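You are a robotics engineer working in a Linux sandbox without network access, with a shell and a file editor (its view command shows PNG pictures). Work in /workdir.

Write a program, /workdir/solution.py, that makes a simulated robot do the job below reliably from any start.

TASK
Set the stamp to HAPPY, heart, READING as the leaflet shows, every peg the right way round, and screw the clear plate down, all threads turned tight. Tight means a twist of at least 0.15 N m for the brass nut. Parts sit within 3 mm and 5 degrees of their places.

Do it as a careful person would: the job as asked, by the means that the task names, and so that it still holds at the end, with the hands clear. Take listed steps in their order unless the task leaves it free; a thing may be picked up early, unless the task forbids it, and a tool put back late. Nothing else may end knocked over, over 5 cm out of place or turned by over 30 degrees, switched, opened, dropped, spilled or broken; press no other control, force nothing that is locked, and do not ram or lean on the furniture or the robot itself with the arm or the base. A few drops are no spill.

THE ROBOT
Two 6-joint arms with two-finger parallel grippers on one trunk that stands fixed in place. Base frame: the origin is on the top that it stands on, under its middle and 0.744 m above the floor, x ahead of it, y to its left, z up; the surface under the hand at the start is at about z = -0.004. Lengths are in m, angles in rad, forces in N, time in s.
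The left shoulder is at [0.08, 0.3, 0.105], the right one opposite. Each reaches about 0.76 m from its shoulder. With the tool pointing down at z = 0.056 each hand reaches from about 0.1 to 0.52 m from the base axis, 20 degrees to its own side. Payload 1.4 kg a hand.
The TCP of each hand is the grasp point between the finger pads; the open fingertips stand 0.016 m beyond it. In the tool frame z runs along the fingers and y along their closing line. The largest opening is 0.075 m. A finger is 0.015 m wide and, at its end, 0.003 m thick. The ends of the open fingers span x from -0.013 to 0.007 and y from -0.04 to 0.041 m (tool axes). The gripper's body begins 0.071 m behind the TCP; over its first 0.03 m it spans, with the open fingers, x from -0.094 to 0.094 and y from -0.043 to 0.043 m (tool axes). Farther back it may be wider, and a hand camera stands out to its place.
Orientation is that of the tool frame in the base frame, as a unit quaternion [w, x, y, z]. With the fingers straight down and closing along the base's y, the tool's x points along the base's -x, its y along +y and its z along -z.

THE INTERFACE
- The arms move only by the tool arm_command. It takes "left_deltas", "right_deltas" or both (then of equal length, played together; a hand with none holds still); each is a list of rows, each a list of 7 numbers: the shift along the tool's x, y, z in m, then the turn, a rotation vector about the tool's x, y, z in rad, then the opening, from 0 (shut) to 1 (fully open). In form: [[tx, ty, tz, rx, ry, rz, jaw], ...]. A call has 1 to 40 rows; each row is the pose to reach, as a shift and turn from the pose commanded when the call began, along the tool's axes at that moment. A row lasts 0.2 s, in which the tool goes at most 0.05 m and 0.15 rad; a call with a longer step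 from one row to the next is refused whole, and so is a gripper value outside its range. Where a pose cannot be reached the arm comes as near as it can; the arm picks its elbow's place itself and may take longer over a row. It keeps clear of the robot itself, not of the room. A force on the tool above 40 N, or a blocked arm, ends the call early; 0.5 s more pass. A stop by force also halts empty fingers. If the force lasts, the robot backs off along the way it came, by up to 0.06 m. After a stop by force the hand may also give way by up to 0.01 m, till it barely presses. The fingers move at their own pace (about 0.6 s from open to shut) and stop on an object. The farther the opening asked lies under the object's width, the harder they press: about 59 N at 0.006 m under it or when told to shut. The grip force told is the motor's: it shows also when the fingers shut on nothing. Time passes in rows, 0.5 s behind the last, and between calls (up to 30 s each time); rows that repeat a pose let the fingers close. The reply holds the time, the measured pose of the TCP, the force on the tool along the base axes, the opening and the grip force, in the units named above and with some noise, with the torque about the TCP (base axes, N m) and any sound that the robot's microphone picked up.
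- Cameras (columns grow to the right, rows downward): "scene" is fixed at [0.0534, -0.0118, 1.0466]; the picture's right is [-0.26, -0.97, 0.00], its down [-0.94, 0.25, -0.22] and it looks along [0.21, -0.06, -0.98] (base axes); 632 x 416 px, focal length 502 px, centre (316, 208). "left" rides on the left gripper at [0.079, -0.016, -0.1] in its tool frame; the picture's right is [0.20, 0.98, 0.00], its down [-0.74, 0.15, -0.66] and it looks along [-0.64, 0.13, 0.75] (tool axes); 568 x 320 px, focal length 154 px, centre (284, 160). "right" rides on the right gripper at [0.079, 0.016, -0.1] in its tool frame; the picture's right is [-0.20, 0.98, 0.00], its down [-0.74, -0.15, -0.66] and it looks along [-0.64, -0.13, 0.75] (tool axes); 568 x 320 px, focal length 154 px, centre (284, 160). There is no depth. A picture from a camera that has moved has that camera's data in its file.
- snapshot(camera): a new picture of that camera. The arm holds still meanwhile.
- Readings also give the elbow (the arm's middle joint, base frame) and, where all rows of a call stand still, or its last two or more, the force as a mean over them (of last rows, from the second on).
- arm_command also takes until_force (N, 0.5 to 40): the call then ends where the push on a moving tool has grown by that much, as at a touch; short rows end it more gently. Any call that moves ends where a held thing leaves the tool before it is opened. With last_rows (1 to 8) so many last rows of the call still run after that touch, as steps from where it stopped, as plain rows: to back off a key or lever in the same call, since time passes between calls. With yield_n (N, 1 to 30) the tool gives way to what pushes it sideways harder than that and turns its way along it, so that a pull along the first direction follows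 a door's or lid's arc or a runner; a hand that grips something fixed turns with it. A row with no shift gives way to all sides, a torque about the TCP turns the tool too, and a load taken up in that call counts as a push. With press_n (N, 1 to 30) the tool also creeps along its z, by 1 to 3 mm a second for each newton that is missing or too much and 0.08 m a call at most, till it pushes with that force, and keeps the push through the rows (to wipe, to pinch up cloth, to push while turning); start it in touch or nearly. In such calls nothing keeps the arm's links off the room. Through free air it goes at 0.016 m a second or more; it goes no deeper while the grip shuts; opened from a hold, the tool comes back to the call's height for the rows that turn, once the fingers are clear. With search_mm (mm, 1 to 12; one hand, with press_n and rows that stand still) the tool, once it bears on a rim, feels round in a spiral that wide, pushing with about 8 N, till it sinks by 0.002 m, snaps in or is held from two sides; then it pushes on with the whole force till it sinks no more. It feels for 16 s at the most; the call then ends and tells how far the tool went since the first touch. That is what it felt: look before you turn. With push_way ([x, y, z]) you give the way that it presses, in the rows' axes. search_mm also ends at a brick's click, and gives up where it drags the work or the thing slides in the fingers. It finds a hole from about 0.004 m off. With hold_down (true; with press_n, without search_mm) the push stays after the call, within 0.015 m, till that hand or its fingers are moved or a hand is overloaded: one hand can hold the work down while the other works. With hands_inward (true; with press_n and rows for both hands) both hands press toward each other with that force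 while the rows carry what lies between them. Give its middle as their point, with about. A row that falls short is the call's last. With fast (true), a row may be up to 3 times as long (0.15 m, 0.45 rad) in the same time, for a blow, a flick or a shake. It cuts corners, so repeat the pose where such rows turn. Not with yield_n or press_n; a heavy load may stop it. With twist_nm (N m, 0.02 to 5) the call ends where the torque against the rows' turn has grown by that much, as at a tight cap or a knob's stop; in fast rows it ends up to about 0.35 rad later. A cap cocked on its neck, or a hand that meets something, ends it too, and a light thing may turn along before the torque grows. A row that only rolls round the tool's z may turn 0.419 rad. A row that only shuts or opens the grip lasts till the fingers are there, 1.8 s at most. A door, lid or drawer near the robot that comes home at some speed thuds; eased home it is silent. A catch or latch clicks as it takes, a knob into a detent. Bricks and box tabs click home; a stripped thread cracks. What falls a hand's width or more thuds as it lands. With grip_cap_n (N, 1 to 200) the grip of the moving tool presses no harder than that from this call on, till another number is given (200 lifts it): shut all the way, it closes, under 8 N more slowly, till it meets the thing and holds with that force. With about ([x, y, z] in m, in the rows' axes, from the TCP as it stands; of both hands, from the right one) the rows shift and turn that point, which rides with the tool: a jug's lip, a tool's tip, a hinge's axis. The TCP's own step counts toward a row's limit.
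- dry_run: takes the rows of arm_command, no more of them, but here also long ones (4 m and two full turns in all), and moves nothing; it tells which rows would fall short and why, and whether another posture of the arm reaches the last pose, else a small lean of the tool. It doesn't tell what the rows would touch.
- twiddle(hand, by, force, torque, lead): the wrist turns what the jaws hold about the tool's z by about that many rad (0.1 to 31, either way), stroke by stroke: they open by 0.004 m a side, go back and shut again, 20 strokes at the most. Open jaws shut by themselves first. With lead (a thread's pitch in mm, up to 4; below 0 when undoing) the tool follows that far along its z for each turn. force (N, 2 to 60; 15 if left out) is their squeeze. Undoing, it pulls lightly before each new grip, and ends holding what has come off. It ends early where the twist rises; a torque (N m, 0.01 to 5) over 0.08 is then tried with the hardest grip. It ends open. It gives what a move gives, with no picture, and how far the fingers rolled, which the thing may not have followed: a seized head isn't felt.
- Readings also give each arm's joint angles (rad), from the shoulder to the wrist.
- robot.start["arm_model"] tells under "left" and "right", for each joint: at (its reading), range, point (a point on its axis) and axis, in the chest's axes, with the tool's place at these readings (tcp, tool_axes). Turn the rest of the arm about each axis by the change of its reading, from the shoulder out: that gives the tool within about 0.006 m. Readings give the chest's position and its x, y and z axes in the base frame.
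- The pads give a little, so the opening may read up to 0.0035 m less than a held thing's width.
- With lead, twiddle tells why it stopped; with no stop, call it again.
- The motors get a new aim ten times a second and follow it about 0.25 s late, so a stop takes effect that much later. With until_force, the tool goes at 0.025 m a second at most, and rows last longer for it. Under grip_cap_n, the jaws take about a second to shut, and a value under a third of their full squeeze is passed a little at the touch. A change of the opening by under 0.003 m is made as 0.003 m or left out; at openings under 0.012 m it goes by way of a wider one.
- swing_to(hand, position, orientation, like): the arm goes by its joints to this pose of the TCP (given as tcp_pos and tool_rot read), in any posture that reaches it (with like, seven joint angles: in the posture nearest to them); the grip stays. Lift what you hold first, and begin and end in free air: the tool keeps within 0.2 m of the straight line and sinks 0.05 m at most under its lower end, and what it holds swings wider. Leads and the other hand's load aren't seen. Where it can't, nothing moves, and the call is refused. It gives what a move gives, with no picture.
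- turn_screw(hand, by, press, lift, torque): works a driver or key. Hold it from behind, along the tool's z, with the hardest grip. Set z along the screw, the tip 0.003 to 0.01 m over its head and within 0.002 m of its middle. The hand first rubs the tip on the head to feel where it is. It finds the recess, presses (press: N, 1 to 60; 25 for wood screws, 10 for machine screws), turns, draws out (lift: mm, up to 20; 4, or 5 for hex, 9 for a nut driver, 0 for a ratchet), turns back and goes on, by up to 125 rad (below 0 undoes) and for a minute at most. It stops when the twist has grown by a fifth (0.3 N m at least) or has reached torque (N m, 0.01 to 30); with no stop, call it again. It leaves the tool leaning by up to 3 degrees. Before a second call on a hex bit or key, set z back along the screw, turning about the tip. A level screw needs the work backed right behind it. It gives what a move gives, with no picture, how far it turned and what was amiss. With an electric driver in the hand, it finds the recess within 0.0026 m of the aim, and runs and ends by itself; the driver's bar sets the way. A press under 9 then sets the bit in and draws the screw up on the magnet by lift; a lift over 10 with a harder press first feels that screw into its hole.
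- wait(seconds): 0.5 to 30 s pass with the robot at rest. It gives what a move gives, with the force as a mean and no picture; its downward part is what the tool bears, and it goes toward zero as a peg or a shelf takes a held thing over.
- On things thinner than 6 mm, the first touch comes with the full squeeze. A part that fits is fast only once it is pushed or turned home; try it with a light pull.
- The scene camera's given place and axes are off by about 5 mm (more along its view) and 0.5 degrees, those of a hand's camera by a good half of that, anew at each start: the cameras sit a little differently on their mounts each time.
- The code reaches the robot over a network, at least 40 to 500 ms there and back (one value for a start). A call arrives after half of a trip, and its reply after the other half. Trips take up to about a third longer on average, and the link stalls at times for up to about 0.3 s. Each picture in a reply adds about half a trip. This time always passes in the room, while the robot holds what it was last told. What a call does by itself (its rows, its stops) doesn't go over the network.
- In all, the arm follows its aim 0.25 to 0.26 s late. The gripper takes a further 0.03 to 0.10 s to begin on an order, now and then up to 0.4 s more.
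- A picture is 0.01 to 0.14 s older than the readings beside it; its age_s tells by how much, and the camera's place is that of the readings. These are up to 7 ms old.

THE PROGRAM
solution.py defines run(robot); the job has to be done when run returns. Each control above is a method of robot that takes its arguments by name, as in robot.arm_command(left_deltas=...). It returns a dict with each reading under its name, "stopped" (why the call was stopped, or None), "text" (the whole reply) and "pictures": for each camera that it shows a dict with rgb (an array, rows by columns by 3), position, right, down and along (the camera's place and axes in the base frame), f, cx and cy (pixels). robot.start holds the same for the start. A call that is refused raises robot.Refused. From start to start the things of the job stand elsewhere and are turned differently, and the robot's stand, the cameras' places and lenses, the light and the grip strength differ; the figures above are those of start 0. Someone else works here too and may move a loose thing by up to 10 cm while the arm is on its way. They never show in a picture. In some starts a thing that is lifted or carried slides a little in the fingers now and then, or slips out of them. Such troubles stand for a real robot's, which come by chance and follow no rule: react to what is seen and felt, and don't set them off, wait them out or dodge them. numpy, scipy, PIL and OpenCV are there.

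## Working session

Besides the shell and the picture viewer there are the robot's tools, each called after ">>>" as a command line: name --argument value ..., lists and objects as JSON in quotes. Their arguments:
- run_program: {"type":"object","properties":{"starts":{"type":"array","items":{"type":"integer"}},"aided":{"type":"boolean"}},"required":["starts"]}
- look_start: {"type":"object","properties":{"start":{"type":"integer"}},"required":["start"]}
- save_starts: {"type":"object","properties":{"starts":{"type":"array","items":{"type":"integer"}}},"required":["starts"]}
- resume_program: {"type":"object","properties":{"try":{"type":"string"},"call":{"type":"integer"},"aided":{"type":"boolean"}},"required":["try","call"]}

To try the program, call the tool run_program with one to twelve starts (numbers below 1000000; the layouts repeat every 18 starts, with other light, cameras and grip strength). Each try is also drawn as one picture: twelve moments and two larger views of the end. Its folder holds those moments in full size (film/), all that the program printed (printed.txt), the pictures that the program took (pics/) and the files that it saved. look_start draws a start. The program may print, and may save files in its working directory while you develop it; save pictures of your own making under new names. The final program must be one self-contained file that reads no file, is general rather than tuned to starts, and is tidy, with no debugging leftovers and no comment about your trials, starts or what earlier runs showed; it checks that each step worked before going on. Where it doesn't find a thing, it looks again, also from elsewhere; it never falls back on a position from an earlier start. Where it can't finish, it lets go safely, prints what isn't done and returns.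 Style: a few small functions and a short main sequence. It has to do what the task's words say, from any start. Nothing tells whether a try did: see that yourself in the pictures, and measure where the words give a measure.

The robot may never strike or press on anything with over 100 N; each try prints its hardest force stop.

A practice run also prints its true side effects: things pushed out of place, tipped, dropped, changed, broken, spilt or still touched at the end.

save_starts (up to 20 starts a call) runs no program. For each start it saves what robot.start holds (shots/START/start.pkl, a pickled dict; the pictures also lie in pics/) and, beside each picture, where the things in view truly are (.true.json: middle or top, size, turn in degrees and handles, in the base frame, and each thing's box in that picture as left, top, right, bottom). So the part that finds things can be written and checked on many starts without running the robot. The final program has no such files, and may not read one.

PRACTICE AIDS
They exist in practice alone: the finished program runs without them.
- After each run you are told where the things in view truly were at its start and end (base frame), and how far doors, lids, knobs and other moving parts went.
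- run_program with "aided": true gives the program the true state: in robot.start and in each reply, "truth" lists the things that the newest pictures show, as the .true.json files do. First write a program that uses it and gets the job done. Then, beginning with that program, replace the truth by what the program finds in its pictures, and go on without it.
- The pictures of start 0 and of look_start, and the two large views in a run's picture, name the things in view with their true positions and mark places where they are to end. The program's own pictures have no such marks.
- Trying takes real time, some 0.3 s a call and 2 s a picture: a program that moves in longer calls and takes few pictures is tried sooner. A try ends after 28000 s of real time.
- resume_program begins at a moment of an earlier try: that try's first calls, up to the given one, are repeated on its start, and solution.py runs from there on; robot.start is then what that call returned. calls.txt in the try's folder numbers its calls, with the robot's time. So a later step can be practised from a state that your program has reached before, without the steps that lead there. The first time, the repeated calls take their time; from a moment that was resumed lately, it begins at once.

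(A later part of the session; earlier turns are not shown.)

```bash
cd /workdir && sed -n 1,520p solution.py
```

```text
"""Sets the letter stamp to HAPPY, heart, READING and screws its clear plate down.

The hands first film the table, which calibrates both arms and maps the things on it.
Each part is then carried to its place, guided and checked by the hand's camera.
After any surprise the table is filmed again and the work goes on from what is seen.
"""
from contextlib import suppress
from functools import cached_property, lru_cache, partial
from itertools import product
from types import SimpleNamespace

import cv2
import numpy as np
from numpy.linalg import inv, norm, solve
from scipy.optimize import linear_sum_assignment
from scipy.spatial.transform import Rotation

MM = 0.001
DICE = np.random.default_rng(0)


class Trouble(Exception):
    """A step did not go as planned."""


class OutOfReach(Trouble):
    """No hand can get at a part as things stand."""


# ---------------------------------------------------------------- geometry

def pose(shift=(0, 0, 0), turn=(0, 0, 0)):
    """The 4 x 4 pose for a shift and a rotation vector, or a stack of them."""
    shift, turn = np.broadcast_arrays(np.asarray(shift, float), np.asarray(turn, float))
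    angle = norm(turn, axis=-1)[..., None, None] + 1e-12
    K = np.zeros(turn.shape + (3,))
    K[..., [2, 0, 1], [1, 2, 0]] = turn
    K = (K - np.swapaxes(K, -1, -2)) / angle
    T = np.zeros(turn.shape[:-1] + (4, 4)) + np.eye(4)
    T[..., :3, :3] += np.sin(angle) * K + (1 - np.cos(angle)) * K @ K
    T[..., :3, 3] = shift
    return T


def turned(axis, angle):
    return pose(turn=np.multiply.outer(angle, np.eye(3)["xyz".index(axis)]))


def shifted(axis, length):
    return pose(np.multiply.outer(length, np.eye(3)["xyz".index(axis)]))


def turn_of(T):
    return Rotation.from_matrix(T[..., :3, :3]).as_rotvec()


def frame(axes, origin):
    return pose(origin, turn_of(np.transpose(axes)))


def apply(T, points):
    """Points carried by a pose; a stack of poses gives a stack of point lists."""
    moved = np.asarray(points) @ np.swapaxes(T[..., :3, :3], -1, -2)
    return moved + (T[:3, 3] if T.ndim == 2 else T[..., None, :3, 3])


def gap(A, B):
    """The distance and the angle between two poses."""
    return norm(A[:3, 3] - B[:3, 3]), norm(turn_of(inv(A) @ B))


def between(A, B, count):
    D = inv(A) @ B
    share = np.linspace(0, 1, count + 1)[1:, None]
    return A @ pose(share * D[:3, 3], share * turn_of(D))


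def heading(T):
    return np.arctan2(T[1, 0], T[0, 0])


# ---------------------------------------------------------------- shapes, in mm at their usual size

SQUARE = np.array([[-0.5, -0.5], [0.5, -0.5], [0.5, 0.5], [-0.5, 0.5]])
CUBE = np.array(list(product((-1, 1), repeat=3)))
HEAD, LABEL_LEVEL = 18 * MM, 47 * MM
RACK_TOP, HOLDER_TOP = 17 * MM, 22 * MM
ROWS = (["H", "A", "P", "P", "Y", "heart"], list("READING"))
SOCKETS = [(name, (i - (len(row) - 1) / 2) * 20.6, y) for row, y in zip(ROWS, (18.5, -18.5)) for i, name in enumerate(row)]
STUDS, THREAD_START, THREAD_TURNS = (-88.5, 88.5), 48, 5.5
SNUG, TIGHT = 0.08, 0.21
NUT_LEAN = 0.68


def line(a, b, count):
    """Sample points along an edge, each with the edge's direction."""
    along = np.subtract(b, a)
    share = (np.arange(count)[:, None] + 0.8) / (count + 0.6)
    return np.c_[(a + share * along) * MM, [along / norm(along)] * count]


def rectangle(x, y, z, length, width, count):
    corners = np.c_[SQUARE * [length, width] + [x, y], [z] * 4]
    return [line(a, b, count) for a, b in zip(corners, np.roll(corners, 1, 0))]


def prism(top, bottom, length, width, count):
    """The upright and the lower edges of a block."""
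    posts = [line([*corner, top], [*corner, bottom], 5) for corner in SQUARE * [length, width]]
    return posts + rectangle(0, 0, bottom, length, width, count)


def circle(z, radius, count):
    t = np.arange(count) * 2 * np.pi / count
    return [np.c_[np.c_[radius * np.cos(t), radius * np.sin(t), z + 0 * t] * MM, -np.sin(t), np.cos(t), 0 * t]]


def facets(top, bottom, radius, count, samples):
    return [line([x, y, top], [x, y, bottom], samples) for x, y in circle(0, radius, count)[0][:, :2] / MM]


class Shape:
    """Edges to see and blocks (x, y, top, length, width, height) to avoid, from the middle of the top.

    A part is pinched across its width, at a depth under its top, from one of its sides.
    It can be set down upright or at one of its leans.
    """

    def __init__(self, name, edges, blocks, clear_blocks=(), width=0, depth=0, sides=2, leans=()):
        self.name, self.edges, self.opaque = name, np.vstack(edges), [True] * len(blocks) + [False] * len(clear_blocks)
        blocks = np.array([*blocks, *clear_blocks])
        self.width, self.depth, self.sides, self.leans = width * MM, depth * MM, sides, leans
        self.halves = blocks[:, 3:] * MM / 2
        self.middles = blocks[:, :3] * MM - self.halves * [0, 0, 1]


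def holder_shape(empty):
    """The holder with these sockets open and the tops of pegs over the others."""
    marks = [rectangle(x, y, *((0, 14.8, 14.8) if (name, x, y) in empty else (22, 17.8, 17.8)), 2) for name, x, y in SOCKETS]
    return Shape("holder", sum(marks, rectangle(0, 0, 0, 212, 78.2, 20)),
                 [(0, 0, 0, 212, 78, 22)] + [(x, 0, 44, 8, 8, 44) for x in STUDS])


PEG = Shape("peg", rectangle(0, 0, 0, 18, 18, 4) + prism(0, -22, 18, 18, 4) + prism(-22, -41, 14.2, 14.2, 3),
            [(0, 0, 0, 18, 18, 22), (0, 0, -22, 14.2, 14.2, 21)], width=18, depth=10, sides=4, leans=[np.pi / 2])
HOLDER = holder_shape(SOCKETS)
RACKS = [Shape("rack", rectangle(0, 0, 0, 128, 138, 16), [(0, 0, 0, 128, 138, 11), (x, 4.7, -11, 246, 256, 6), *fittings])
         for x, fittings in [(-46, [(-124.3, y, 0, 60, 8, 11) for y in (71, -60.7)]),
                             (46, [(117.5, y, 3, 6, 6, 14) for y in (44.5, -36.5)])]]
PLATE = Shape("plate", rectangle(0, 0, 0, 101, 13, 10) + prism(0, -22, 101, 13, 10),
              [(0, 0, 0, 101, 13, 22)], [(0, 0, -22, 208, 58, 8)], width=13, depth=11)
NUT = Shape("nut", circle(0, 12, 24) + circle(0, 3, 8) + circle(-9, 12, 24) + circle(-14, 3, 8),
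            [(0, 0, 0, 17.3, 17.3, 9), (0, 0, 0, 23, 9, 9), (0, 0, 0, 9, 23, 9), (0, 0, -9, 10, 10, 5)],
            width=24.5, depth=4, sides=24, leans=[NUT_LEAN, 1.8, np.pi])
NUT_SIDE = np.vstack([NUT.edges] + facets(0, -9, 12, 18, 2) + circle(-14, 6.8, 16) + facets(-9, -14, 6.8, 12, 1))
LEAFLET = Shape("leaflet", [line([0, -210, 0], [0, 210, 0], 40)] + [line([0, y, 0], [30, y, 0], 5) for y in (-210, 210)],
                [(150, 0, 0, 304, 450, 200)])


# A finger's sections along the tool's z: how far back it reaches along x, and how thick it is.
FINGER = np.array([(16.5, -6, 2.5), (0, -20, 5.5), (-15, -35, 9), (-40, -63, 18), (-53, -97, 24), (-70, -97, 25)])


def wires(corners, count):
    """Points along the twelve edges of a six-sided body."""
    return np.vstack([np.linspace(corners[i], corners[i + bit], count) for bit in (1, 2, 4) for i in range(8) if not i & bit])


def hand_parts(opening):
    """The corners of the hand's convex parts in the tool's frame, the camera last."""
    sections = np.array([[(x, y, z) for x in (back, 7.3) for y in (0, thick)] for z, back, thick in FINGER]) * MM
    pieces = np.hstack([sections[1:], sections[:-1]]) + [0, opening / 2, 0]
    blocks = [([53, 44, 16], [-44, 0, -76]), ([30, 30, 35], [-44, 0, -125]), ([17, 32, 19], [85, 0, -112])]
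    return [*pieces, *(pieces * [1, -1, 1])] + [(CUBE * half + middle) * MM for half, middle in blocks]


class Thing:
    """A shape somewhere on the table or in a hand."""

    def __init__(self, shape, T, size=1.0, name=None):
        self.shape, self.T, self.size, self.name = shape, T, size, name or shape.name
        self.seated, self.tight, self.turns, self.twists = False, 0, 0, [0.05] * 3
        self.expect(T, [0.01, 0.01, 0.01, 0.02, 0.02, 0.3])

    def expect(self, T, give, axes=np.eye(4), growth=1e-6):
        """Sets where a fit expects the thing, and how far it may shift and turn along these axes."""
        self.prior = SimpleNamespace(T=T, give=np.r_[give, growth], axes=axes[:3, :3], size=self.size)

    def place(self, points):
        return apply(self.T, self.size * np.asarray(points))

    @property
    def middle(self):
        return self.place(self.shape.middles[0])

    @property
    def upright(self):
        return self.T[2, 2] > 0.9

    @property
    def on_rim(self):
        return self.shape is NUT and abs(self.T[2, 2]) < 0.4

    @property
    def edges(self):
        return NUT_SIDE if self.on_rim else self.shape.edges

    @property
    def hull(self):
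        """Points all over its blocks, in its own frame."""
        return self.size * np.vstack([wires(middle + CUBE * half, 3 + int(half.max() / 0.01))
                                      for middle, half in zip(self.shape.middles, self.shape.halves)])

    def cuts(self, things):
        """Whether its main block reaches well into one of these things."""
        into, half = blocks_of(things)
        core = self.place(self.shape.middles[0] + 0.6 * CUBE * self.shape.halves[0])
        return (abs(apply(into, core)) < half[:, None]).all(-1).any()


class Relief:
    """The height of some things over each spot of the table."""

    CELL, LOW, SIZE = 2 * MM, np.array([-0.3, -1.1]), np.array([650, 1100])

    def __init__(self, things):
        self.maps = {0: np.zeros(self.SIZE, np.float32)}
        for into, half in zip(*blocks_of(things)):
            corners = np.array(self.cells(apply(inv(into), CUBE * half)))
            window = tuple(map(slice, corners.min(1), corners.max(1) + 1))
            start = (self.LOW + np.dstack(np.mgrid[window]) * self.CELL) @ into[:3, :2].T + into[:3, 3]
            enter, leave = np.sort([(side * half - start) / (into[:3, 2] + 1e-9) for side in (-1, 1)], 0)
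            top = leave.min(-1) * (enter.max(-1) < leave.min(-1))
            self.maps[0][window] = np.maximum(self.maps[0][window], top)

    def cells(self, points):
        return tuple(np.moveaxis(np.clip(np.int32((points[..., :2] - self.LOW) / self.CELL + 0.5), 0, self.SIZE - 1), -1, 0))

    def at(self, points, within=0):
        """The greatest height within so many millimetres of each point."""
        if within not in self.maps:
            self.maps[within] = cv2.dilate(self.maps[0], cv2.getStructuringElement(cv2.MORPH_ELLIPSE, (within + 1,) * 2))
        return self.maps[within][self.cells(points)]


def blocks_of(things):
    """The maps into the things' blocks, and the blocks' half sides."""
    return (inv(np.vstack([thing.T @ pose(thing.size * thing.shape.middles) for thing in things])),
            np.vstack([thing.size * thing.shape.halves for thing in things]))


# ---------------------------------------------------------------- the arms

JOINT_AXES = np.eye(3)[[2, 1, 1, 1, 0, 2]]
FULL_OPENING = 0.075
STIFFNESS = np.repeat([80, 10], 3)
TREMOR = np.array([5.5, 15, -11.5, 10, 9, 7]) * 1e-3
# Rows: the base's pose, joint zeros, sag under weight, backlash, the camera's mount.
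USUAL_ERRORS = np.array([[0, 0, 0.004, 0, -0.01, 0], [0] * 6, [0, -0.02, 0.02, -0.12, -0.13, 0],
                         [-0.0026, -0.0009, -0.0003, -0.0014, -0.0014, -0.0007], [0] * 6])
ERROR_SPREAD = np.array([[0.01, 0.005, 0.01, 0.005, 0.01, 1e-5], [0.015] * 3 + [0.06] * 3, [0.05] * 6,
                         [0.001] * 6, [0.004] * 3 + [0.005] * 3])


class Arm:
    """One arm with its hand: kinematics, calibration and moves in the table's frame."""

    def __init__(self, robot, side):
        self.robot, self.side, self.outward = robot, side, 1 if side == "left" else -1
        model, chest = robot.start["arm_model"][side], np.array(robot.start["chest position"])
        point, axis, at, span = (np.delete(model[key], 2, 0) for key in ("point", "axis", "at", "range"))
        base = np.r_[point[0, :2], point[1, 2]]
        wrist = point[4] + axis[4] * (axis[4] @ (point[5] - point[4]))
        self.links = norm(np.diff([base, *point[1:4], wrist], axis=0), axis=1)
        self.tip = np.dot(model["tool_axes"], model["tcp"] - wrist)
        self.base = pose(base + chest)
        tool = frame(model["tool_axes"], model["tcp"] + chest)
        self.mount = inv(tool) @ camera_pose(robot.start["pictures"][side])
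        self.motors = self.order = self.ik(inv(self.base) @ tool)
        sense = np.sign([a @ F[:3, :3] @ b for a, F, b in zip(axis, self.frames(self.motors), JOINT_AXES)])
        self.low, self.high = np.sort(sense * (span.T - at), 0) + self.motors
        self.errors = USUAL_ERRORS.copy()
        self.way, self.opening = np.zeros(6), FULL_OPENING
        self.reply, self.in_step = robot.start, False

    def frames(self, q):
        """The frames of the six joints and of the tool, from the arm's base."""
        steps = np.zeros((6, 3))
        steps[[1, 2, 3, 4], [0, 2, 2, 2]] = self.links
        joints = pose(steps, np.asarray(q)[..., None] * JOINT_AXES)
        frames = [joints[..., 0, :, :]]
        for i in range(1, 6):
            frames.append(frames[-1] @ joints[..., i, :, :])
        return frames + [frames[-1] @ pose(self.tip)]

    def ik(self, T):
        offset, upper, fore, drop = self.links
        x, y, z = np.moveaxis(T[..., :3, 3] - T[..., :3, :3] @ self.tip, -1, 0)
        swivel = np.arctan2(y, x)
        R = turned("z", -swivel) @ T
        pitch = np.arctan2(R[..., 0, 2], R[..., 2, 2]) % (2 * np.pi)
        x, z = np.hypot(x, y) - offset - drop * np.sin(pitch), z - drop * np.cos(pitch)
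        with np.errstate(invalid="ignore"):
            elbow = np.arccos((x * x + z * z - upper ** 2 - fore ** 2) / (2 * upper * fore))
            swing = np.arcsin(-R[..., 1, 2])
        shoulder = np.arctan2(x, z) - np.arctan2(fore * np.sin(elbow), upper + fore * np.cos(elbow))
        roll = np.arctan2(R[..., 1, 0], R[..., 1, 1])
        return np.stack([swivel, shoulder, elbow, pitch - shoulder - elbow, swing, roll], -1)

    def levers(self, q, back=0):
        """The torque on each joint from an upward push on the tool, so far behind its grasp point."""
        *joints, tool = self.frames(q)
        point = tool[..., :3, 3] - back * tool[..., :3, 2]
        return np.stack([np.cross(F[..., :3, :3] @ a, point - F[..., :3, 3])[..., 2] for F, a in zip(joints, JOINT_AXES)], -1)

    def bend(self, q, errors):
        """How far the links stand from the angles that the motors tell."""
        return errors[..., 1, :] + errors[..., 2, :] * self.levers(q, 0.1)

    def tool_at(self, q, errors=None):
        errors = self.errors if errors is None else errors
        foot = self.base @ pose(errors[..., 0, :3], errors[..., 0, 3:])
        return foot @ self.frames(q + self.bend(q, errors))[-1]

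    def joints_for(self, T):
        q = self.ik(inv(self.base @ pose(self.errors[0, :3], self.errors[0, 3:])) @ T)
        return q - self.bend(q - self.bend(q, self.errors), self.errors)

    def slack(self, q):
        """How far a posture stays from the joints' limits and from a stretched elbow."""
        low = self.low + [0, 0, 0.45, 0, 0, 0]
        return np.nan_to_num(np.minimum(q - low, self.high - q).min(-1), nan=-1)

    @property
    def q(self):
        return self.motors + self.errors[3] * self.way

    @property
    def tool(self):
        return self.tool_at(self.q)

    @property
    def width(self):
        return self.reply[self.side + "_grip_width"]

    @property
    def twist(self):
        """The torque that resists a clockwise turn about the vertical."""
        return self.reply[self.side + "_ft_torque"][2]

    def note(self, told):
        motors = self.ik(inv(self.base) @ told)
        self.way = np.clip(self.way + (motors - self.motors) / np.maximum(-self.errors[3], 0.002), -1, 1)
        self.motors = motors

    def call(self, control, **arguments):
        try:
            self.reply = getattr(self.robot, control)(**arguments)
        except self.robot.Refused as refusal:
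            raise Trouble(f"the {self.side} arm refused a move: {refusal}")
        w, *xyz = self.reply[self.side + "_tool_rot"]
        self.note(pose(self.reply[self.side + "_tcp_pos"], Rotation.from_quat([*xyz, w]).as_rotvec()))
        if self.reply["stopped"] or "short" in self.reply["text"]:
            self.in_step = False
        return self.reply

    def away(self, tool):
        """The level direction from the arm's column to a tool pose."""
        level = (tool - self.base)[:3, 3] * [1, 1, 0]
        return level / norm(level)

    def get_in_step(self, tries=3):
        """Makes the commanded pose known, since rows count from it. A hand too near its column first draws away."""
        if self.in_step:
            return
        self.order = np.clip(self.motors, self.low + 0.03, self.high - 0.03)
        T = self.base @ self.frames(self.order)[-1]
        *xyz, w = Rotation.from_matrix(T[:3, :3]).as_quat().tolist()
        try:
            reply = self.call("swing_to", hand=self.side, position=T[:3, 3].tolist(), orientation=[w, *xyz])
            self.in_step = not reply["stopped"]
        except Trouble:
            if not tries:
                raise
            shift = (5 * MM * self.away(T) + [0, 0, 15 * MM]) @ T[:3, :3]
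            self.call("arm_command", **{self.side + "_deltas": [[*shift.tolist(), 0, 0, 0, self.opening / FULL_OPENING]]})
            self.get_in_step(tries - 1)

    def rows(self, orders):
        D = inv(self.frames(self.order)[-1]) @ self.frames(np.array(orders[:40]))[-1]
        return np.c_[D[:, :3, 3], turn_of(D), [self.opening / FULL_OPENING] * len(D)]

    def allows(self, path, steps):
        """Whether the arm would keep clear of the robot itself along a path and in some short steps after it."""
        orders = np.vstack([np.linspace(a, b, 5)[1:] for a, b in zip([self.order, *path], path)] + steps)
        with suppress(self.robot.Refused):
            return "short" not in self.robot.dry_run(**{self.side + "_deltas": self.rows(orders).tolist()})["text"]

    def send(self, orders, **options):
        """Plays joint orders as rows; tells why the arm stopped early, if it did."""
        while len(orders):
            rows = self.rows(orders)
            rows = rows[np.maximum.accumulate(norm(rows[:, 3:6], axis=1)) < 2.8]
            self.order, orders = orders[len(rows) - 1], orders[len(rows):]
            stopped = self.call("arm_command", **{self.side + "_deltas": rows.tolist()}, **options)["stopped"]
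            if stopped:
                return stopped

    def follow(self, path, pace=0.04, exact=False):
        """Moves through joint postures. An exact move trembles a little, which frees the joints of their friction."""
        if (self.slack(np.array(path)) < 0).any():
            raise Trouble(f"a pose is out of the {self.side} arm's reach")
        self.get_in_step()
        orders = [self.order]
        for goal in path:
            way = self.frames(np.linspace(orders[-1], goal, 9))[-1][:, :3, 3]
            rows = max(8 * norm(np.diff(way, axis=0), axis=1).max() / pace, self.sweep(goal - orders[-1]) / (0.06 if exact else 0.14))
            orders += list(np.linspace(orders[-1], goal, int(rows) + 2)[1:])
        strength = np.r_[[1.5] * (len(orders) - 1), np.linspace(1.8, 0.7, 11), 0] if exact else np.zeros(len(orders))
        tremor = np.outer(strength * (-1) ** np.arange(len(strength)), TREMOR)
        orders = (orders[1:] + orders[-1:] * 12)[:len(tremor)] + tremor
        stopped = self.send(np.clip(orders, self.low + 0.005, self.high - 0.005))
        if stopped:
            raise Trouble(f"the {self.side} arm was stopped: {stopped}")

    def bearing_down(self, path, force):
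        """Orders that lead the soft joints along a path, against their friction and with this downward push."""
        return path - force * self.levers(path) / STIFFNESS + abs(TREMOR) * np.tanh(np.gradient(path, axis=0) / 0.001)

    @staticmethod
    def sweep(step):
        """A bound on how far the tool turns in a step of the joints."""
        return abs(step[0]) + np.hypot(step[4], abs(step[1:4].sum()) + abs(step[5]))

    def grip(self, opening, force=200):
        self.get_in_step()
        self.opening = opening
        self.send([self.order] * 2, grip_cap_n=force)

    def look(self):
        picture = self.robot.snapshot(camera=self.side)["pictures"][self.side]
        self.note(camera_pose(picture) @ inv(self.mount))
        return View(self, picture)

    def posture(self, swivel, reach, height, pitch=0, swing=0, roll=0):
        """Joints for a wrist at this reach and height, swivelled toward the arm's own side."""
        wrist = turned("z", swivel * self.outward) @ shifted("x", reach) @ shifted("z", height)
        return self.ik(wrist @ turned("y", np.pi - pitch) @ turned("x", swing) @ turned("z", roll) @ pose(self.tip))

    def tucked(self, q):
        """A high posture with the swivel and the roll of this one, as far as the camera's pole allows."""
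        return self.posture(max(q[0] * self.outward, -1.25), 0.3, 0.2, 0.15, 0, q[5])

    @cached_property
    def parked(self):
        return self.posture(0.9, 0.28, 0.2, 0.15)

    @cached_property
    def lookouts(self):
        """Varied postures that keep the hand well above the table and off the camera's pole."""
        spans = [(-1.35, 0.9), (0.18, 0.47), (0.13, 0.2), (-0.15, 0.6), (-0.6, 0.6), (-1.9, 1.9)]
        q = self.posture(*DICE.uniform(*np.transpose(spans), (5000, 6)).T)
        q = q[self.slack(q) > 0.06]
        x, y, z = apply(self.tool_at(q), np.vstack(hand_parts(FULL_OPENING))).T
        return q[((z > 0.1) & (x < 0.42 + 0.4 * z) & (np.hypot(x, y) > 0.08) & (x > 0)).all(0)]

    def views_of(self, targets, count):
        """The lookouts that together see these points best from all sides, in a short order."""
        cameras = self.tool_at(self.lookouts) @ self.mount
        x, y, z = np.moveaxis(apply(inv(cameras), targets), -1, 0)
        ray = cameras[:, None, :3, 3] - targets
        worth = (abs(x) < 1.6 * z) * (y > -0.9 * z) * (y < -0.3 * z) * ray[..., 2] / norm(ray, axis=-1) ** 4
        side = np.arctan2(ray[..., 1], ray[..., 0]) // (np.pi / 2) % 4
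        worth = worth[..., None] * (0.05 + (side[..., None] == np.arange(4)))
        worth *= DICE.uniform(0.7, 1, (len(worth), 1, 1))
        chosen = []
        for _ in range(count):
            gain = np.log(20 + worth[chosen].sum(0) + worth).sum((1, 2))
            gain[chosen] = 0
            chosen.append(gain.argmax())
        tour = [self.q]
        while chosen:
            chosen.sort(key=lambda i: -norm((self.lookouts[i] - tour[-1]) * [2, 1, 1, 1, 1, 1]))
            tour.append(self.lookouts[chosen.pop()])
        return tour[1:]


def camera_pose(picture):
    return frame([picture["right"], picture["down"], picture["along"]], picture["position"])


# ---------------------------------------------------------------- pictures

class View:
    """A picture from a hand's camera, placed by the arm's calibration."""

    def __init__(self, arm, picture):
        self.arm, self.motors, self.way, self.opening = arm, arm.motors, arm.way, arm.width
        self.rgb = picture["rgb"]
        self.size = np.array(self.rgb.shape[1::-1])
        self.K = np.array([[picture["f"], 0, picture["cx"] - 0.5], [0, picture["f"], picture["cy"] - 0.5], [0, 0, 1]])
        self.slop, self.give = np.zeros(6), np.repeat([0.3 * MM, 0.001], 3)
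        self.place()

    def place(self):
        """Finds the camera's pose, and how it changes with each of the arm's errors."""
        errors = self.arm.errors + 1e-5 * np.eye(31, 30, -1).reshape(-1, 5, 6)
        tools = self.arm.tool_at(self.motors + errors[:, 3] * self.way, errors)
        cameras = tools @ self.arm.mount @ pose(errors[:, 4, :3], errors[:, 4, 3:])
        self.slopes = np.c_[cameras[1:, :3, 3] - cameras[0, :3, 3], turn_of(cameras[1:] @ inv(cameras[0]))].T / 1e-5
        self.T = nudged(cameras[0], self.slop)
        self.tool = self.T @ inv(cameras[0]) @ tools[0]
        self.__dict__.pop("clear", None)

    def project(self, points):
        spots = apply(inv(self.T), points) @ self.K.T
        return spots[..., :2] / np.maximum(spots[..., 2:], 1e-3)

    def hit(self, pixels, level):
        """Where the rays through these pixels meet a level."""
```

```bash
cd /workdir && sed -n 520,1010p solution.py
```

```text
        """Where the rays through these pixels meet a level."""
        rays = np.c_[pixels, np.ones(len(pixels))] @ (self.T[:3, :3] @ inv(self.K)).T
        return self.T[:3, 3] + rays * (level - self.T[2, 3]) / np.minimum(rays[:, 2:], -0.05)

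    def plane(self, T, unit):
        """The map from a plane, counted in this unit, into the picture."""
        return (self.K @ (inv(self.T) @ T)[:3])[:, [0, 1, 3]] * [unit, unit, 1]

    def from_above(self, image, corner, cell, count):
        return sample(image, mapped(self.plane(corner, cell), np.mgrid[:count, :count].T))

    def soft(self):
        return cv2.GaussianBlur(np.float32(self.rgb), (0, 0), 0.55)

    @property
    @lru_cache(12)
    def white(self):
        return self.soft() @ np.float32([0.1, 0.4, 0.5])

    @cached_property
    def grain(self):
        xx, _, yy = slopes_of(self.soft())
        return np.percentile((xx + yy)[self.clear], 35)

    @property
    @lru_cache(12)
    def field(self):
        return edge_field(self.soft(), self.grain)

    @cached_property
    def labels(self):
        return upright_labels(self)

    @cached_property
    def clear(self):
        """The pixels that the hand itself doesn't cover."""
        clear = np.pad(np.ones(self.size[::-1] - 4, np.uint8), 2)
        for part in hand_parts(self.opening)[:-1]:
            cv2.fillConvexPoly(clear, cv2.convexHull(np.int32(self.project(apply(self.tool, part)).round())), 0)
        return cv2.erode(clear, np.ones((3, 3))) > 0

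    def sees(self, points, things):
        """Which points are in the picture, hidden neither by the hand nor by these things."""
        into, half = blocks_of(things)
        start, half = apply(into, points), half[:, None] - 0.4 * MM
        ray = apply(into, self.T[None, :3, 3]) - start + 1e-12
        enter, leave = np.sort([(-half - start) / ray, (half - start) / ray], 0)
        hidden = (np.maximum(enter.max(-1), 0) < leave.min(-1))[sum((thing.shape.opaque for thing in things), [])].any(0)
        return ~hidden & (sample(np.uint8(self.clear), self.project(points)[None])[0] > 0)


def sample(image, pixels, how=cv2.INTER_LINEAR):
    return cv2.remap(image, np.float32(np.clip(pixels, -9, 9999)), None, how, borderMode=cv2.BORDER_REPLICATE)


def nudged(T, step, axes=np.eye(3)):
    """A pose shifted, and turned about its own origin, along the given axes."""
    return pose(T[:3, 3] + step[..., :3] @ axes.T, step[..., 3:6] @ axes.T) @ pose(-T[:3, 3]) @ T


# ---------------------------------------------------------------- reading the pegs' labels

# The outlines of the letters, in hundredths of a label.
OUTLINES = {
    "A": "-20,-38 -13,30 -13,37 13,37 13,28 20,-38 6,-37 6,-26 -1,-23 -6,-27 -6,-37; 1,-15 5,-11 0,22 -5,-12",
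    "B": "-18,-38 -18,36 13,36 18,28 18,11 12,5 18,-4 18,-29 8,-38; 0,-26 5,-22 5,-6 0,-1 -4,-3 -4,-26; -2,7 4,12 "
         "4,24 -1,27 -4,25 -4,11",
    "D": "-17,-38 -18,36 13,36 19,25 18,-27 10,-37; 1,-27 5,-22 5,18 4,25 -4,26 -4,-24",
    "E": "-15,-38 -15,36 -15,37 16,37 14,25 0,24 -1,17 0,8 14,8 14,-5 0,-5 -1,-12 0,-24 16,-23 16,-37",
    "G": "18,-39 14,-38 10,-33 2,-38 -10,-38 -16,-31 -18,-24 -18,23 -16,30 -11,36 9,37 17,29 19,12 5,13 4,24 -1,25 "
         "-5,22 -4,-24 1,-26 4,-24 6,-10 0,-3 0,4 4,5 18,6",
    "H": "-18,-38 -18,36 -4,36 -5,10 3,10 5,14 4,36 18,36 18,-39 4,-37 5,-4 -3,-3 -5,-6 -5,-38",
    "I": "-8,-37 -6,-32 -7,37 -6,37 8,38 6,38 7,-35 5,-38",
    "K": "-18,-38 -18,37 -4,38 -4,19 -2,10 4,37 18,38 18,34 10,4 20,-37 7,-38 -3,-4 -5,-37",
    "N": "18,-38 3,-37 -1,-12 -5,-16 -5,-38 -19,-37 -17,39 -3,36 0,14 5,14 5,38 18,37",
    "O": "-5,-38 -12,-35 -18,-28 -18,28 -8,38 8,37 13,34 18,27 18,-28 10,-37; -1,-27 4,-23 4,23 0,26 -5,22 -4,-22",
    "P": "-2,-37 -16,-38 -17,-38 -17,38 12,37 18,29 20,13 16,-3 10,-6 -1,-6 -4,-11; -2,6 3,6 6,11 6,21 0,26 -3,23 -4,9",
    "R": "18,-38 4,-38 4,-6 -1,-1 -5,-7 -3,-38 -17,-38 -19,36 -16,37 11,37 18,30 18,9 13,1 17,-3; -3,10 4,10 5,23 "
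         "0,25 -4,24 -4,11",
    "S": "-8,-37 -17,-28 -18,-15 -4,-16 -4,-22 -1,-24 3,-25 5,-20 4,-16 -18,6 -18,28 -10,39 8,38 16,33 19,14 17,10 "
         "4,12 4,24 -1,27 -4,23 -4,12 18,-9 18,-27 11,-36",
    "U": "-8,-38 -15,-32 -18,-24 -18,38 -4,37 -5,-21 -2,-26 5,-23 4,38 18,37 18,-24 14,-34 7,-38",
    "Y": "-1,-38 -7,-37 -6,-15 -19,37 -6,38 0,15 5,37 19,38 17,30 6,-15 7,-37",
}
NAMES = [*OUTLINES, "heart"]
SAME_UPSIDE_DOWN = ("H", "I", "N", "O", "S")
TEXEL = 0.025
TEXEL_AT = (np.arange(64) - 31.5) * TEXEL
TEXEL_TO_LABEL = np.array([[TEXEL, 0, TEXEL_AT[0]], [0, TEXEL, TEXEL_AT[0]], [0, 0, 1]])
QUARTER_TURN = np.array([[0, -1, 0], [1, 0, 0], [0, 0, 1]])


def glyph(name):
    """The ink of a label, on a sheet 1.6 labels wide."""
    if name == "heart":
        t = np.linspace(0, 2 * np.pi, 60)
        loops = [0.0238 * np.c_[16 * np.sin(t) ** 3, np.cos(np.outer(t, range(5))) @ [2.25, 13, -5, -2, -1]]]
    else:
        loops = [0.01 * np.int32([point.split(",") for point in loop.split()]) for loop in OUTLINES[name].split(";")]
    sheet = cv2.fillPoly(np.zeros((512, 512), np.float32), [np.int32(511 + 16 * loop / TEXEL) for loop in loops], 1, shift=1)
    return cv2.resize(sheet, (64, 64), interpolation=cv2.INTER_AREA)


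def label_surround():
    x, y = np.meshgrid(TEXEL_AT, TEXEL_AT)
    side = np.round(np.arctan2(y, x + 1e-6) / (np.pi / 2)) % 4
    return np.float32(np.dstack([(np.maximum(abs(x), abs(y)) > 0.5) & (side == k) for k in range(4)]))


GLYPHS = {name: glyph(name) for name in NAMES}
GLYPHS["any"] = np.mean([np.rot90(GLYPHS[name], k) for name in NAMES for k in (0, 2)], 0)
TURNED_GLYPHS = [np.dstack([np.rot90(GLYPHS[name], -k) for k in range(4)]) for name in NAMES]
SMALL_GLYPHS = np.hstack([cv2.resize(sheets, (32, 32), interpolation=cv2.INTER_AREA).reshape(-1, 4) for sheets in TURNED_GLYPHS])
SURROUND = label_surround()


def mapped(H, points):
    spots = np.asarray(points) @ H[:, :2].T + H[:, 2]
    return spots[..., :2] / np.maximum(spots[..., 2:], 1e-3)


def drawn(sheet, H, box):
    """The pixels of a box of the picture, as they look when a sheet is mapped into it."""
    left, top, width, height = box
    M = np.array([[3, 0, 1 - 3 * left], [0, 3, 1 - 3 * top], [0, 0, 1]]) @ H @ TEXEL_TO_LABEL
    fine = cv2.warpPerspective(sheet, M, (3 * width, 3 * height), borderMode=cv2.BORDER_REPLICATE)
    return cv2.GaussianBlur(fine, (0, 0), 2)[1::3, 1::3].reshape(height * width, -1)


def ridge(A, b, weight, stiffness):
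    return solve((A.T * weight) @ A + np.diag(stiffness), (A.T * weight) @ b)


def align_label(view, H, name, rounds=4):
    """Fits a label's map into the picture and tells how badly the glyph misses."""
    for left_to_go in range(rounds, -1, -1):
        corners = mapped(H, SQUARE)
        x0, y0 = np.maximum(corners.min(0) - 3, 0).astype(int)
        x1, y1 = np.minimum(corners.max(0) + 5, view.size).astype(int)
        if not (6 < x1 - x0 < 90 and 6 < y1 - y0 < 90):
            return None
        box, seen = (x0, y0, x1 - x0, y1 - y0), view.white[y0:y1, x0:x1].ravel()
        surround = drawn(SURROUND, H, box)
        face = 1 - surround.sum(1)
        parts = np.c_[face, drawn(GLYPHS[name], H, box), surround]
        near = cv2.dilate(face.reshape(y1 - y0, -1), np.ones((3, 3))) > 0.3
        weight = (near & view.clear[y0:y1, x0:x1]).ravel() * (0.3 + 0.7 * face)
        plain = (parts @ ridge(parts, seen, weight, [1e-3] * 6)).reshape(near.shape)
        parts = np.c_[parts, (plain - cv2.GaussianBlur(plain, (0, 0), 1.2)).ravel()]
        shade = ridge(parts, seen, weight, [1e-3] * 6 + [300])
        model = parts @ shade
        if left_to_go:
            gy, gx = np.reshape(np.gradient(model.reshape(near.shape)), (2, -1))
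            middle = corners.mean(0)
            x, y = np.reshape(np.meshgrid(np.arange(x0, x1), np.arange(y0, y1)), (2, -1)) - middle[:, None]
            weight = weight / (1 + ((seen - model) / (0.25 * abs(shade[0]) + 1)) ** 2)
            slopes = np.c_[gx * x, gx * y, gx, gy * x, gy * y, gy]
            step = 0.85 * ridge(slopes, model - seen, weight, [2e3, 2e3, 30] * 2).reshape(2, 3)
            step[:, 2] -= step[:, :2] @ middle
            H = H + np.vstack([step, [0, 0, 0]]) @ H
    inner = (face > 0.9) & (weight > 0)
    if inner.sum() < 20 or not 0 < shade[0] < -4 * shade[1]:
        return None
    miss, surround = np.std((seen - model)[inner]) / (np.std(model[inner]) + 1), np.sort(shade[2:6])[2] / shade[0]
    good = miss < 0.4 and -shade[1] > 0.5 * shade[0] and surround < 0.8 and face.sum() > 80
    return SimpleNamespace(view=view, H=H, name=name, miss=miss, box=box, inner=inner, area=face.sum(),
                           surround=surround, good=good, ink=model - seen - parts[:, 1] * shade[1])


def read_label(view, H, guess="any"):
    """The glyph that fits best where a label is thought to be, or None."""
    fit = align_label(view, H, guess, 3)
    if not fit or fit.surround > 0.9:
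        return None
    inks = np.hstack([drawn(sheets, fit.H, fit.box) for sheets in TURNED_GLYPHS])[fit.inner]
    inks -= inks.mean(0)
    ranked = [(NAMES[i // 4], i % 4) for i in np.argsort(-fit.ink[fit.inner] @ inks / (norm(inks, axis=0) + 1e-6))]
    ranked = [(name, k) for name, k in ranked if k < 2 or name not in SAME_UPSIDE_DOWN]
    fits = [align_label(view, fit.H @ np.linalg.matrix_power(QUARTER_TURN, k), name) for name, k in ranked[:4]]
    best = min(filter(None, fits), key=lambda fit: fit.miss, default=None)
    return best if best and best.good else None


@lru_cache
def label_patterns(cell):
    patterns = []
    for name, step in ("any", 15), ("I", 15), ("heart", 30):
        for angle in np.radians(np.arange(12) * step):
            H = np.array([[17 * MM / cell, 0, 8], [0, 17 * MM / cell, 8], [0, 0, 1]]) @ turned("z", angle)[:3, :3]
            sheet = 1 - 0.6 * SURROUND.sum(2) - 0.85 * GLYPHS[name]
            patterns.append((name, angle, drawn(sheet, H, (0, 0, 17, 17)).reshape(17, 17)))
    return patterns


def upright_labels(view, cell=1.4 * MM):
    """Reads all labels that face up in a picture."""
    corner = pose([*view.T[:2, 3] - 186 * cell, LABEL_LEVEL])
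    flat = view.from_above(view.white, corner, cell, 372)
    patterns = label_patterns(cell)
    match = np.array([cv2.matchTemplate(flat, pattern, cv2.TM_CCOEFF_NORMED) for *_, pattern in patterns])
    fits = []
    for y, x in peaks(match.max(0), 0.5, 9):
        name, angle, _ = patterns[match[:, y, x].argmax()]
        T = corner @ pose([(x + 8) * cell, (y + 8) * cell, 0], [0, 0, angle])
        fits.append(read_label(view, view.plane(T, 17 * MM), name))
    return list(filter(None, fits))


def peaks(score, least, apart):
    return np.argwhere((score > least) & (score == cv2.dilate(score, np.ones((apart, apart)))))


def glyph_scores(peg, views, others):
    """How well each glyph, in each quarter turn, explains a peg's label in all these views together."""
    texels = np.c_[np.dstack(np.meshgrid(TEXEL_AT[1::2], TEXEL_AT[1::2])).reshape(-1, 2) - TEXEL / 2, [0] * 1024]
    points, total, count = peg.place(texels * HEAD), np.zeros(len(NAMES) * 4), 1e-9
    for view in views:
        spots, shown = view.project(points), (abs(texels).max(1) < 0.5) & view.sees(points, [peg, *others])
        pixels = np.unique(np.int32(spots[shown].round()), axis=0)
        dx, dy = np.float32(pixels.T[..., None] - spots.T[:, None])
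        sharp, wide = (np.exp(-np.minimum((dx ** 2 + dy ** 2) / spread, 30)) for spread in (0.8, 2.6))
        sharp, wide = (mix / mix.sum(1, keepdims=True) for mix in (sharp, wide))
        inner = sharp @ shown > 0.95
        if inner.sum() > 30:
            x, y = pixels[inner].T
            inks = np.stack([mix[inner] @ SMALL_GLYPHS for mix in (sharp, wide, wide * dx, wide * dy)])
            shading = np.linalg.qr(np.c_[x ** 0, x, y, wide[inner] @ shown])[0]
            seen, inks = (a - shading @ (shading.T @ a) for a in (view.white[y, x], np.vstack([inks, inks[:1] ** 2])))
            fit = ((seen @ np.linalg.qr(inks.T)[0]) ** 2).sum(1) / (seen @ seen + 1)
            total, count = total - len(x) * np.log(1.003 - fit * (seen @ inks[0] < 0)), count + len(x)
    return total.reshape(-1, 4) / count


# ---------------------------------------------------------------- fitting shapes to pictures

def label_sight(peg, fit):
    """The corners of a read label, as points of the peg tied to pixels."""
    points = np.c_[SQUARE * HEAD, [0] * 4]
    turns = [np.roll(mapped(fit.H, SQUARE), k, 0) for k in range(4)]
    pixels = min(turns, key=lambda corners: norm(corners - fit.view.project(peg.place(points))))
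    return fit.view, peg, np.repeat(points, 2, 0), np.repeat(pixels, 2, 0), np.tile(np.eye(2), (4, 1)) / 0.35


def edge_sight(view, thing, others, reach):
    """Points on a thing's edges, each tied to the picture's nearest edge within so many pixels."""
    edges = thing.edges[view.sees(thing.place(thing.edges[:, :3]), [thing, *others])]
    if not len(edges):
        return None
    pixels = view.project(thing.place(edges[:, :3]))
    along = view.project(thing.place(edges[:, :3] + 1e-4 * edges[:, 3:])) - pixels
    along /= norm(along, axis=1, keepdims=True) + 1e-12
    across, steps, soft = along[:, ::-1] * [1, -1], np.arange(-reach - 1.5, reach + 1.6, 0.5), view.soft()
    comb = pixels[:, None] + steps[:, None] * across[:, None]
    profile = sum(sample(soft, comb + k * along[:, None], cv2.INTER_CUBIC) for k in (-1, 0, 1)) / 3
    rise = norm(profile[:, 2:] - profile[:, :-2], axis=2)
    crest = (rise[:, 1:-1] >= rise[:, 2:]) & (rise[:, 1:-1] > rise[:, :-2])
    best = np.argmax(crest * np.sqrt(rise[:, 1:-1]) * np.exp(-0.5 * (steps[2:-2] / reach) ** 2), 1)
    before, top, after = (rise[np.arange(len(edges)), best + k] for k in range(3))
    offset = steps[best + 2] + 0.25 * np.clip((before - after) / np.minimum(before - 2 * top + after, -1e-6), -1, 1)
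    trust = crest.any(1) * top ** 2 / (top ** 2 + 100) / 0.4
    return view, thing, edges[:, :3], pixels + offset[:, None] * across, across * trust[:, None]


def misses(view, thing, points, pixels, across):
    return ((view.project(thing.place(points)) - pixels) * across).sum(1)


def sight_slopes(view, thing, points, pixels, across):
    """How a sight's misses change with the thing's pose and size, the camera's pose and the arm's errors."""
    X = thing.place(points)
    seen = apply(inv(view.T), X)
    pull = np.c_[across, -(across * seen[:, :2]).sum(1) / seen[:, 2]] * view.K[0, 0] / seen[:, 2:] @ view.T[:3, :3].T
    arm, axes = X - thing.T[:3, 3], thing.prior.axes
    camera = -np.c_[pull, np.cross(X - view.T[:3, 3], pull)]
    return {Thing: np.c_[pull @ axes, np.cross(arm, pull) @ axes, (arm * pull).sum(1)], View: camera, Arm: camera @ view.slopes}


def strain(node):
    """How far an unknown stands from what is expected of it, and how far it may."""
    if isinstance(node, Arm):
        return (node.errors - USUAL_ERRORS).ravel(), ERROR_SPREAD.ravel()
    if isinstance(node, View):
        return node.slop, node.give
    prior = node.prior
    shift, turn = node.T[:3, 3] - prior.T[:3, 3], turn_of(node.T @ inv(prior.T))
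    return np.r_[shift @ prior.axes, turn @ prior.axes, np.log(node.size / prior.size)], prior.give


def adjust(sights, tolerances=(2, 1.5, 1.5), free=(Thing,)):
    """Corrects the things, the views or the arms, as told by free, until they agree with the sights."""
    sights = list(filter(None, sights))
    involved = [[node for node in (thing, view, view.arm) if isinstance(node, free)] for view, thing, *_ in sights]
    nodes = list(dict.fromkeys(node for group in involved for node in group))
    counts = [len(strain(node)[0]) for node in nodes]
    slots = dict(zip(nodes, np.split(np.arange(sum(counts)), np.cumsum(counts, dtype=int))))
    for tolerance in tolerances if sights else ():
        off, give = (np.concatenate(part) for part in zip(*map(strain, nodes)))
        A, b = np.diag(give ** -2), off / give ** 2
        for sight, group in zip(sights, involved):
            miss, slopes = misses(*sight), sight_slopes(*sight)
            J = np.hstack([slopes[type(node)] for node in group])
            weighted, slot = J.T / (1 + (miss / tolerance) ** 2), np.concatenate([slots[node] for node in group])
            A[np.ix_(slot, slot)] += weighted @ J
            b[slot] += weighted @ miss
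        steps = -solve(A, b)
        for node in sorted(nodes, key=lambda node: not isinstance(node, Arm)):
            step = steps[slots[node]]
            if isinstance(node, Arm):
                node.errors += step.reshape(5, 6)
            elif isinstance(node, View):
                node.slop += step
                node.place()
            else:
                node.T, node.size = nudged(node.T, step, node.prior.axes), node.size * np.exp(step[6])


def label_pose(fit, level=LABEL_LEVEL):
    corners = fit.view.hit(mapped(fit.H, SQUARE), level)
    return pose(corners.mean(0), [0, 0, np.angle((corners[:, :2] @ [1, 1j]) @ (SQUARE @ [1, -1j]))])


def pegs_from(fits, spread):
    """Gathers label readings into pegs; the readings of one peg vote on its name and heading."""
    pegs, sights = [], []
    spots = np.reshape([label_pose(fit)[:3, 3] for fit in fits], (-1, 3))
    names, votes = np.array([fit.name for fit in fits]), np.array([min(fit.area, 300) / fit.miss ** 2 for fit in fits])
    facing = np.exp([1j * heading(label_pose(fit)) * (1 + (fit.name in SAME_UPSIDE_DOWN)) for fit in fits])
    apart = norm(spots - spots[:, None], axis=2)
    alike = (apart < spread) & (names == names[:, None]) & (abs(facing - facing[:, None]) < 0.8)
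    while votes.any():
        best = np.argmax((alike @ votes + 0.01 * votes) * (votes > 0))
        group = np.flatnonzero(alike[best] & (votes > 0))
        votes[alike[best] | (apart[best] < 13 * MM)] = 0
        if len(group) > 1:
            pegs.append(Thing(PEG, label_pose(fits[best]), name=fits[best].name))
            sights += [label_sight(pegs[-1], fits[i]) for i in group]
    return pegs, sights


# ---------------------------------------------------------------- searching for shapes

def slopes_of(image):
    gx, gy = (cv2.Sobel(image, cv2.CV_32F, *order, scale=0.125) for order in ((1, 0), (0, 1)))
    return [cv2.transform(a * b, np.ones((1, 3))) for a, b in ((gx, gx), (gx, gy), (gy, gy))]


def edge_field(image, grain):
    """Each pixel's edge direction, by its doubled angle; all edges well above the grain count alike."""
    xx, xy, yy = slopes_of(image)
    return np.dstack([yy - xx, -2 * xy]) / (xx + yy + 6 * grain + 6)[..., None]


def doubled(directions):
    x, y = directions[..., 0], directions[..., 1]
    return np.stack([x * x - y * y, 2 * x * y], -1) / (x * x + y * y + 1e-18)[..., None]


class EdgeMap:
    """The edges on which many views agree, at any level over a part of the table."""

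    CELL = 1.25 * MM

    def __init__(self, views, low, high):
        self.low, self.size = np.array(low[:2]), np.int32(np.subtract(high, low)[:2] / self.CELL) // 2 * 2
        self.layers, self.levels, self.explained = [], {}, -1
        spots = (np.mgrid[:440, :440].T - 220) * self.CELL
        for view in views:
            corner, height = pose([*view.T[:2, 3] + spots[0, 0], 0.02]), view.T[2, 3] - 0.02
            weight = view.from_above(np.uint8(view.clear), corner, self.CELL, 440)
            weight = np.float32(weight * height / (height ** 2 + (spots ** 2).sum(2)) ** 2)[..., None]
            field = edge_field(view.from_above(view.soft(), corner, self.CELL, 440), view.grain)
            self.layers.append((view.T[:3, 3], np.int16(20 * np.dstack([field * weight, weight]))))

    def at(self, millimetres):
        if millimetres not in self.levels:
            total = np.zeros((*self.size[::-1], 3), np.float32)
            for eye, layer in self.layers:
                scale = (eye[2] - millimetres * MM) / (eye[2] - 0.02)
                corner = (eye[:2] - self.low) / self.CELL - 220 * scale
                total += cv2.warpAffine(layer, np.c_[scale * np.eye(2), corner], self.size)
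            self.levels[millimetres] = np.int8(np.rint(120 * total[..., :2] / (total[..., 2:] + 800)))
        return self.levels[millimetres] * np.float32(self.explained < (millimetres - 3) * MM) / 120

    def explain(self, things):
        """Leaves out the edges that these things account for."""
        spots = self.low + np.mgrid[:self.size[0], :self.size[1]].T * self.CELL
        self.explained = Relief(things).at(spots, 2)[..., None]

    def find(self, shape, size, rest, count, turns):
        """The likeliest poses of a shape that rests as given, at any place and turned by up to so many turns."""
        thing = Thing(shape, rest, size)
        points, along = thing.place(thing.edges[:, :3]), thing.edges[:, 3:] @ rest[:3, :3].T
        into, half = blocks_of([thing])
        covered = (abs(apply(into, points + [0, 0, 5 * MM])) < half[:, None] + MM).all(-1).any(0)
        points, along = (part[~covered & (abs(along[:, 2]) < 0.95)] for part in (points, along))
        radius, level = norm(points[:, :2], axis=1).max(), np.median(points[:, 2]) / MM
        levels = round(level) + 3 * np.int32(np.round((points[:, 2] / MM - level) / 3))
        shrink = 2 if radius > 0.08 else 1
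        cell, (columns, rows) = self.CELL * shrink, self.size // shrink
        rim, best, which = int(radius / cell) + 2, np.float32(0), 0
        fields = {level: [np.pad(cv2.resize(part, (columns, rows), interpolation=cv2.INTER_AREA), rim)
                          for part in cv2.split(self.at(level))] for level in set(levels)}
        for angle in np.arange(0, 2 * np.pi * turns, 1.5 * cell / radius):
            score, T = np.zeros((rows, columns), np.float32), turned("z", angle)
            for (x, y, _), weights, level in zip(np.int32(apply(T, points) / cell + rim + 0.5), doubled(apply(T, along)), levels):
                for part, weight in zip(fields[level], weights):
                    cv2.scaleAdd(part[y:y + rows, x:x + columns], weight / len(points), score, score)
            best, which = np.maximum(score, best), np.where(score > best, angle, which)
        found = sorted(peaks(best, 0.1, 11), key=lambda at: -best[tuple(at)])[:count]
        first = self.low + (cell - self.CELL) / 2
        return [(best[y, x], pose([*first + np.array([x, y]) * cell, 0], [0, 0, which[y, x]]) @ rest) for y, x in found]


def best_views(thing, views, count=12):
    """The views that show most of a thing from nearest."""
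    points = thing.place(thing.edges[::3, :3])
    worth = [(sample(np.uint8(view.clear), view.project(points)[None]) / norm(points - view.T[:3, 3], axis=1) ** 2).mean()
             for view in views]
    return [views[i] for i in np.argsort(worth)[::-1][:count] if worth[i] > 0.2 * max(worth)]


def agreement(thing, views, others, poses=None, blur=0):
    """How well the pictures' edges follow a thing's visible edges (up to 1), for each of some poses."""
    poses = thing.T[None] if poses is None else poses
    total, count = np.zeros(len(poses)), 0.1 * len(views) * len(thing.edges) + 1
    for view in views:
        edges = thing.edges[view.sees(thing.place(thing.edges[:, :3]), [thing, *others])]
        if len(edges):
            pixels, ahead = (view.project(apply(poses, thing.size * edges[:, :3] + k * edges[:, 3:])) for k in (0, 1e-4))
            field = cv2.GaussianBlur(view.field, (0, 0), blur) if blur > 0.5 else view.field
            total += (sample(field, pixels) * doubled(ahead - pixels)).sum((1, 2))
            count += len(edges)
    return total / count


def brassiness(nut, views):
    """How much a nut looks like yellow metal round a dark hole, from 0 to 1; on its rim, it shows no hole."""
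    core = nut.place(circle(-4.5, 8, 12)[0][:, :3])
    _, green, blue = np.vstack([sample(view.rgb, view.project(core)[None])[0] for view in views] + [[0, 0, 0]]).T + 1
    contrasts = []
    for (z, ring, facing), view in product([(0, 7.5, 1), (-14, 5.5, -1)], views):
        points = nut.place(np.vstack([[0, 0, (z - facing / 2) * MM], circle(z, ring, 8)[0][:, :3]]))
        ray = view.T[:3, 3] - points[0]
        if facing * ray @ nut.T[:3, 2] > 0.45 * norm(ray):
            hole, *metal = sample(view.rgb, view.project(points)[None])[0].sum(1) + 1
            contrasts.append(1 - hole / min(metal))
    return np.clip(np.array([0.75 - np.median(blue / green), nut.on_rim or np.median(contrasts or 0)]) / 0.3, 0, 1).prod()


def likeness(peg, before):
    """A measure of how much a peg's label, in another view and for each of some poses, looks as it does in this one."""
    spots = grid(*[np.linspace(-0.41, 0.41, 18) * HEAD * peg.size] * 2, 0)
    shading = np.linalg.qr(np.c_[spots + [0, 0, 1], spots[:, :2] ** 2])[0]

    def pattern(view, poses):
        shades = np.log(sample(view.white, view.project(apply(poses, spots)), cv2.INTER_CUBIC).clip(0) + 20)
        shades -= shades @ shading @ shading.T
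        return shades / (norm(shades, axis=1, keepdims=True) + 1e-6)

    known = pattern(before, peg.T[None])[0]
    return lambda view, poses, _: pattern(view, poses) @ known


def search(thing, rate, rounds=8):
    """Rates many poses round the expected one, in ever narrower spreads; keeps the best and gives its rating."""
    prior = thing.prior
    steps = DICE.normal(size=(600, 6)) * prior.give[:6] * (np.arange(600) > 0)[:, None]
    for left_to_go in range(rounds - 1, -1, -1):
        score = rate(nudged(prior.T, steps, prior.axes), 1.5 * left_to_go / rounds)
        score -= 0.003 * ((steps / prior.give[:6]) ** 2).sum(1)
        best = steps[np.argsort(-score)[:25]]
        thing.T = nudged(prior.T, best[0], prior.axes)
        steps = np.vstack([best, DICE.choice(best, 175) + 0.5 * best.std(0) * DICE.normal(size=(175, 6))])
    return score.max()


def refine(thing, views, others, reaches=(2, 1.5, 1.5), sights=()):
    """Fits a thing to the edges near it and tells how well it then agrees with them."""
    for reach in reaches:
        adjust([*sights, *(edge_sight(view, thing, others, reach) for view in views)])
    return agreement(thing, views, others)[0]


# ---------------------------------------------------------------- mapping the table

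FLAT = [0.02, 0.02, 0.0007, 0.002, 0.002, 0.1]
COUNTS = {PEG: 18, PLATE: 1, NUT: 2}
# A shape, its least score, how far off a hint may be, and its ways to rest: levels, tilt, turns. The usual ways come first.
SOUGHT = [
    (PEG, 0.6, [0.001, 0.001, 0.002, 0.02, 0.02, 0.1], [((43, 49, 60, 64), (0, 0), 0.25)]),
    (PLATE, 0.56, [0.003, 0.003, 0.004, 0.15, 0.1, 0.04], [((31, 37, 43, 48, 74), (0, 0), 0.5), ((39,), (0.33, 0), 1)]),
```

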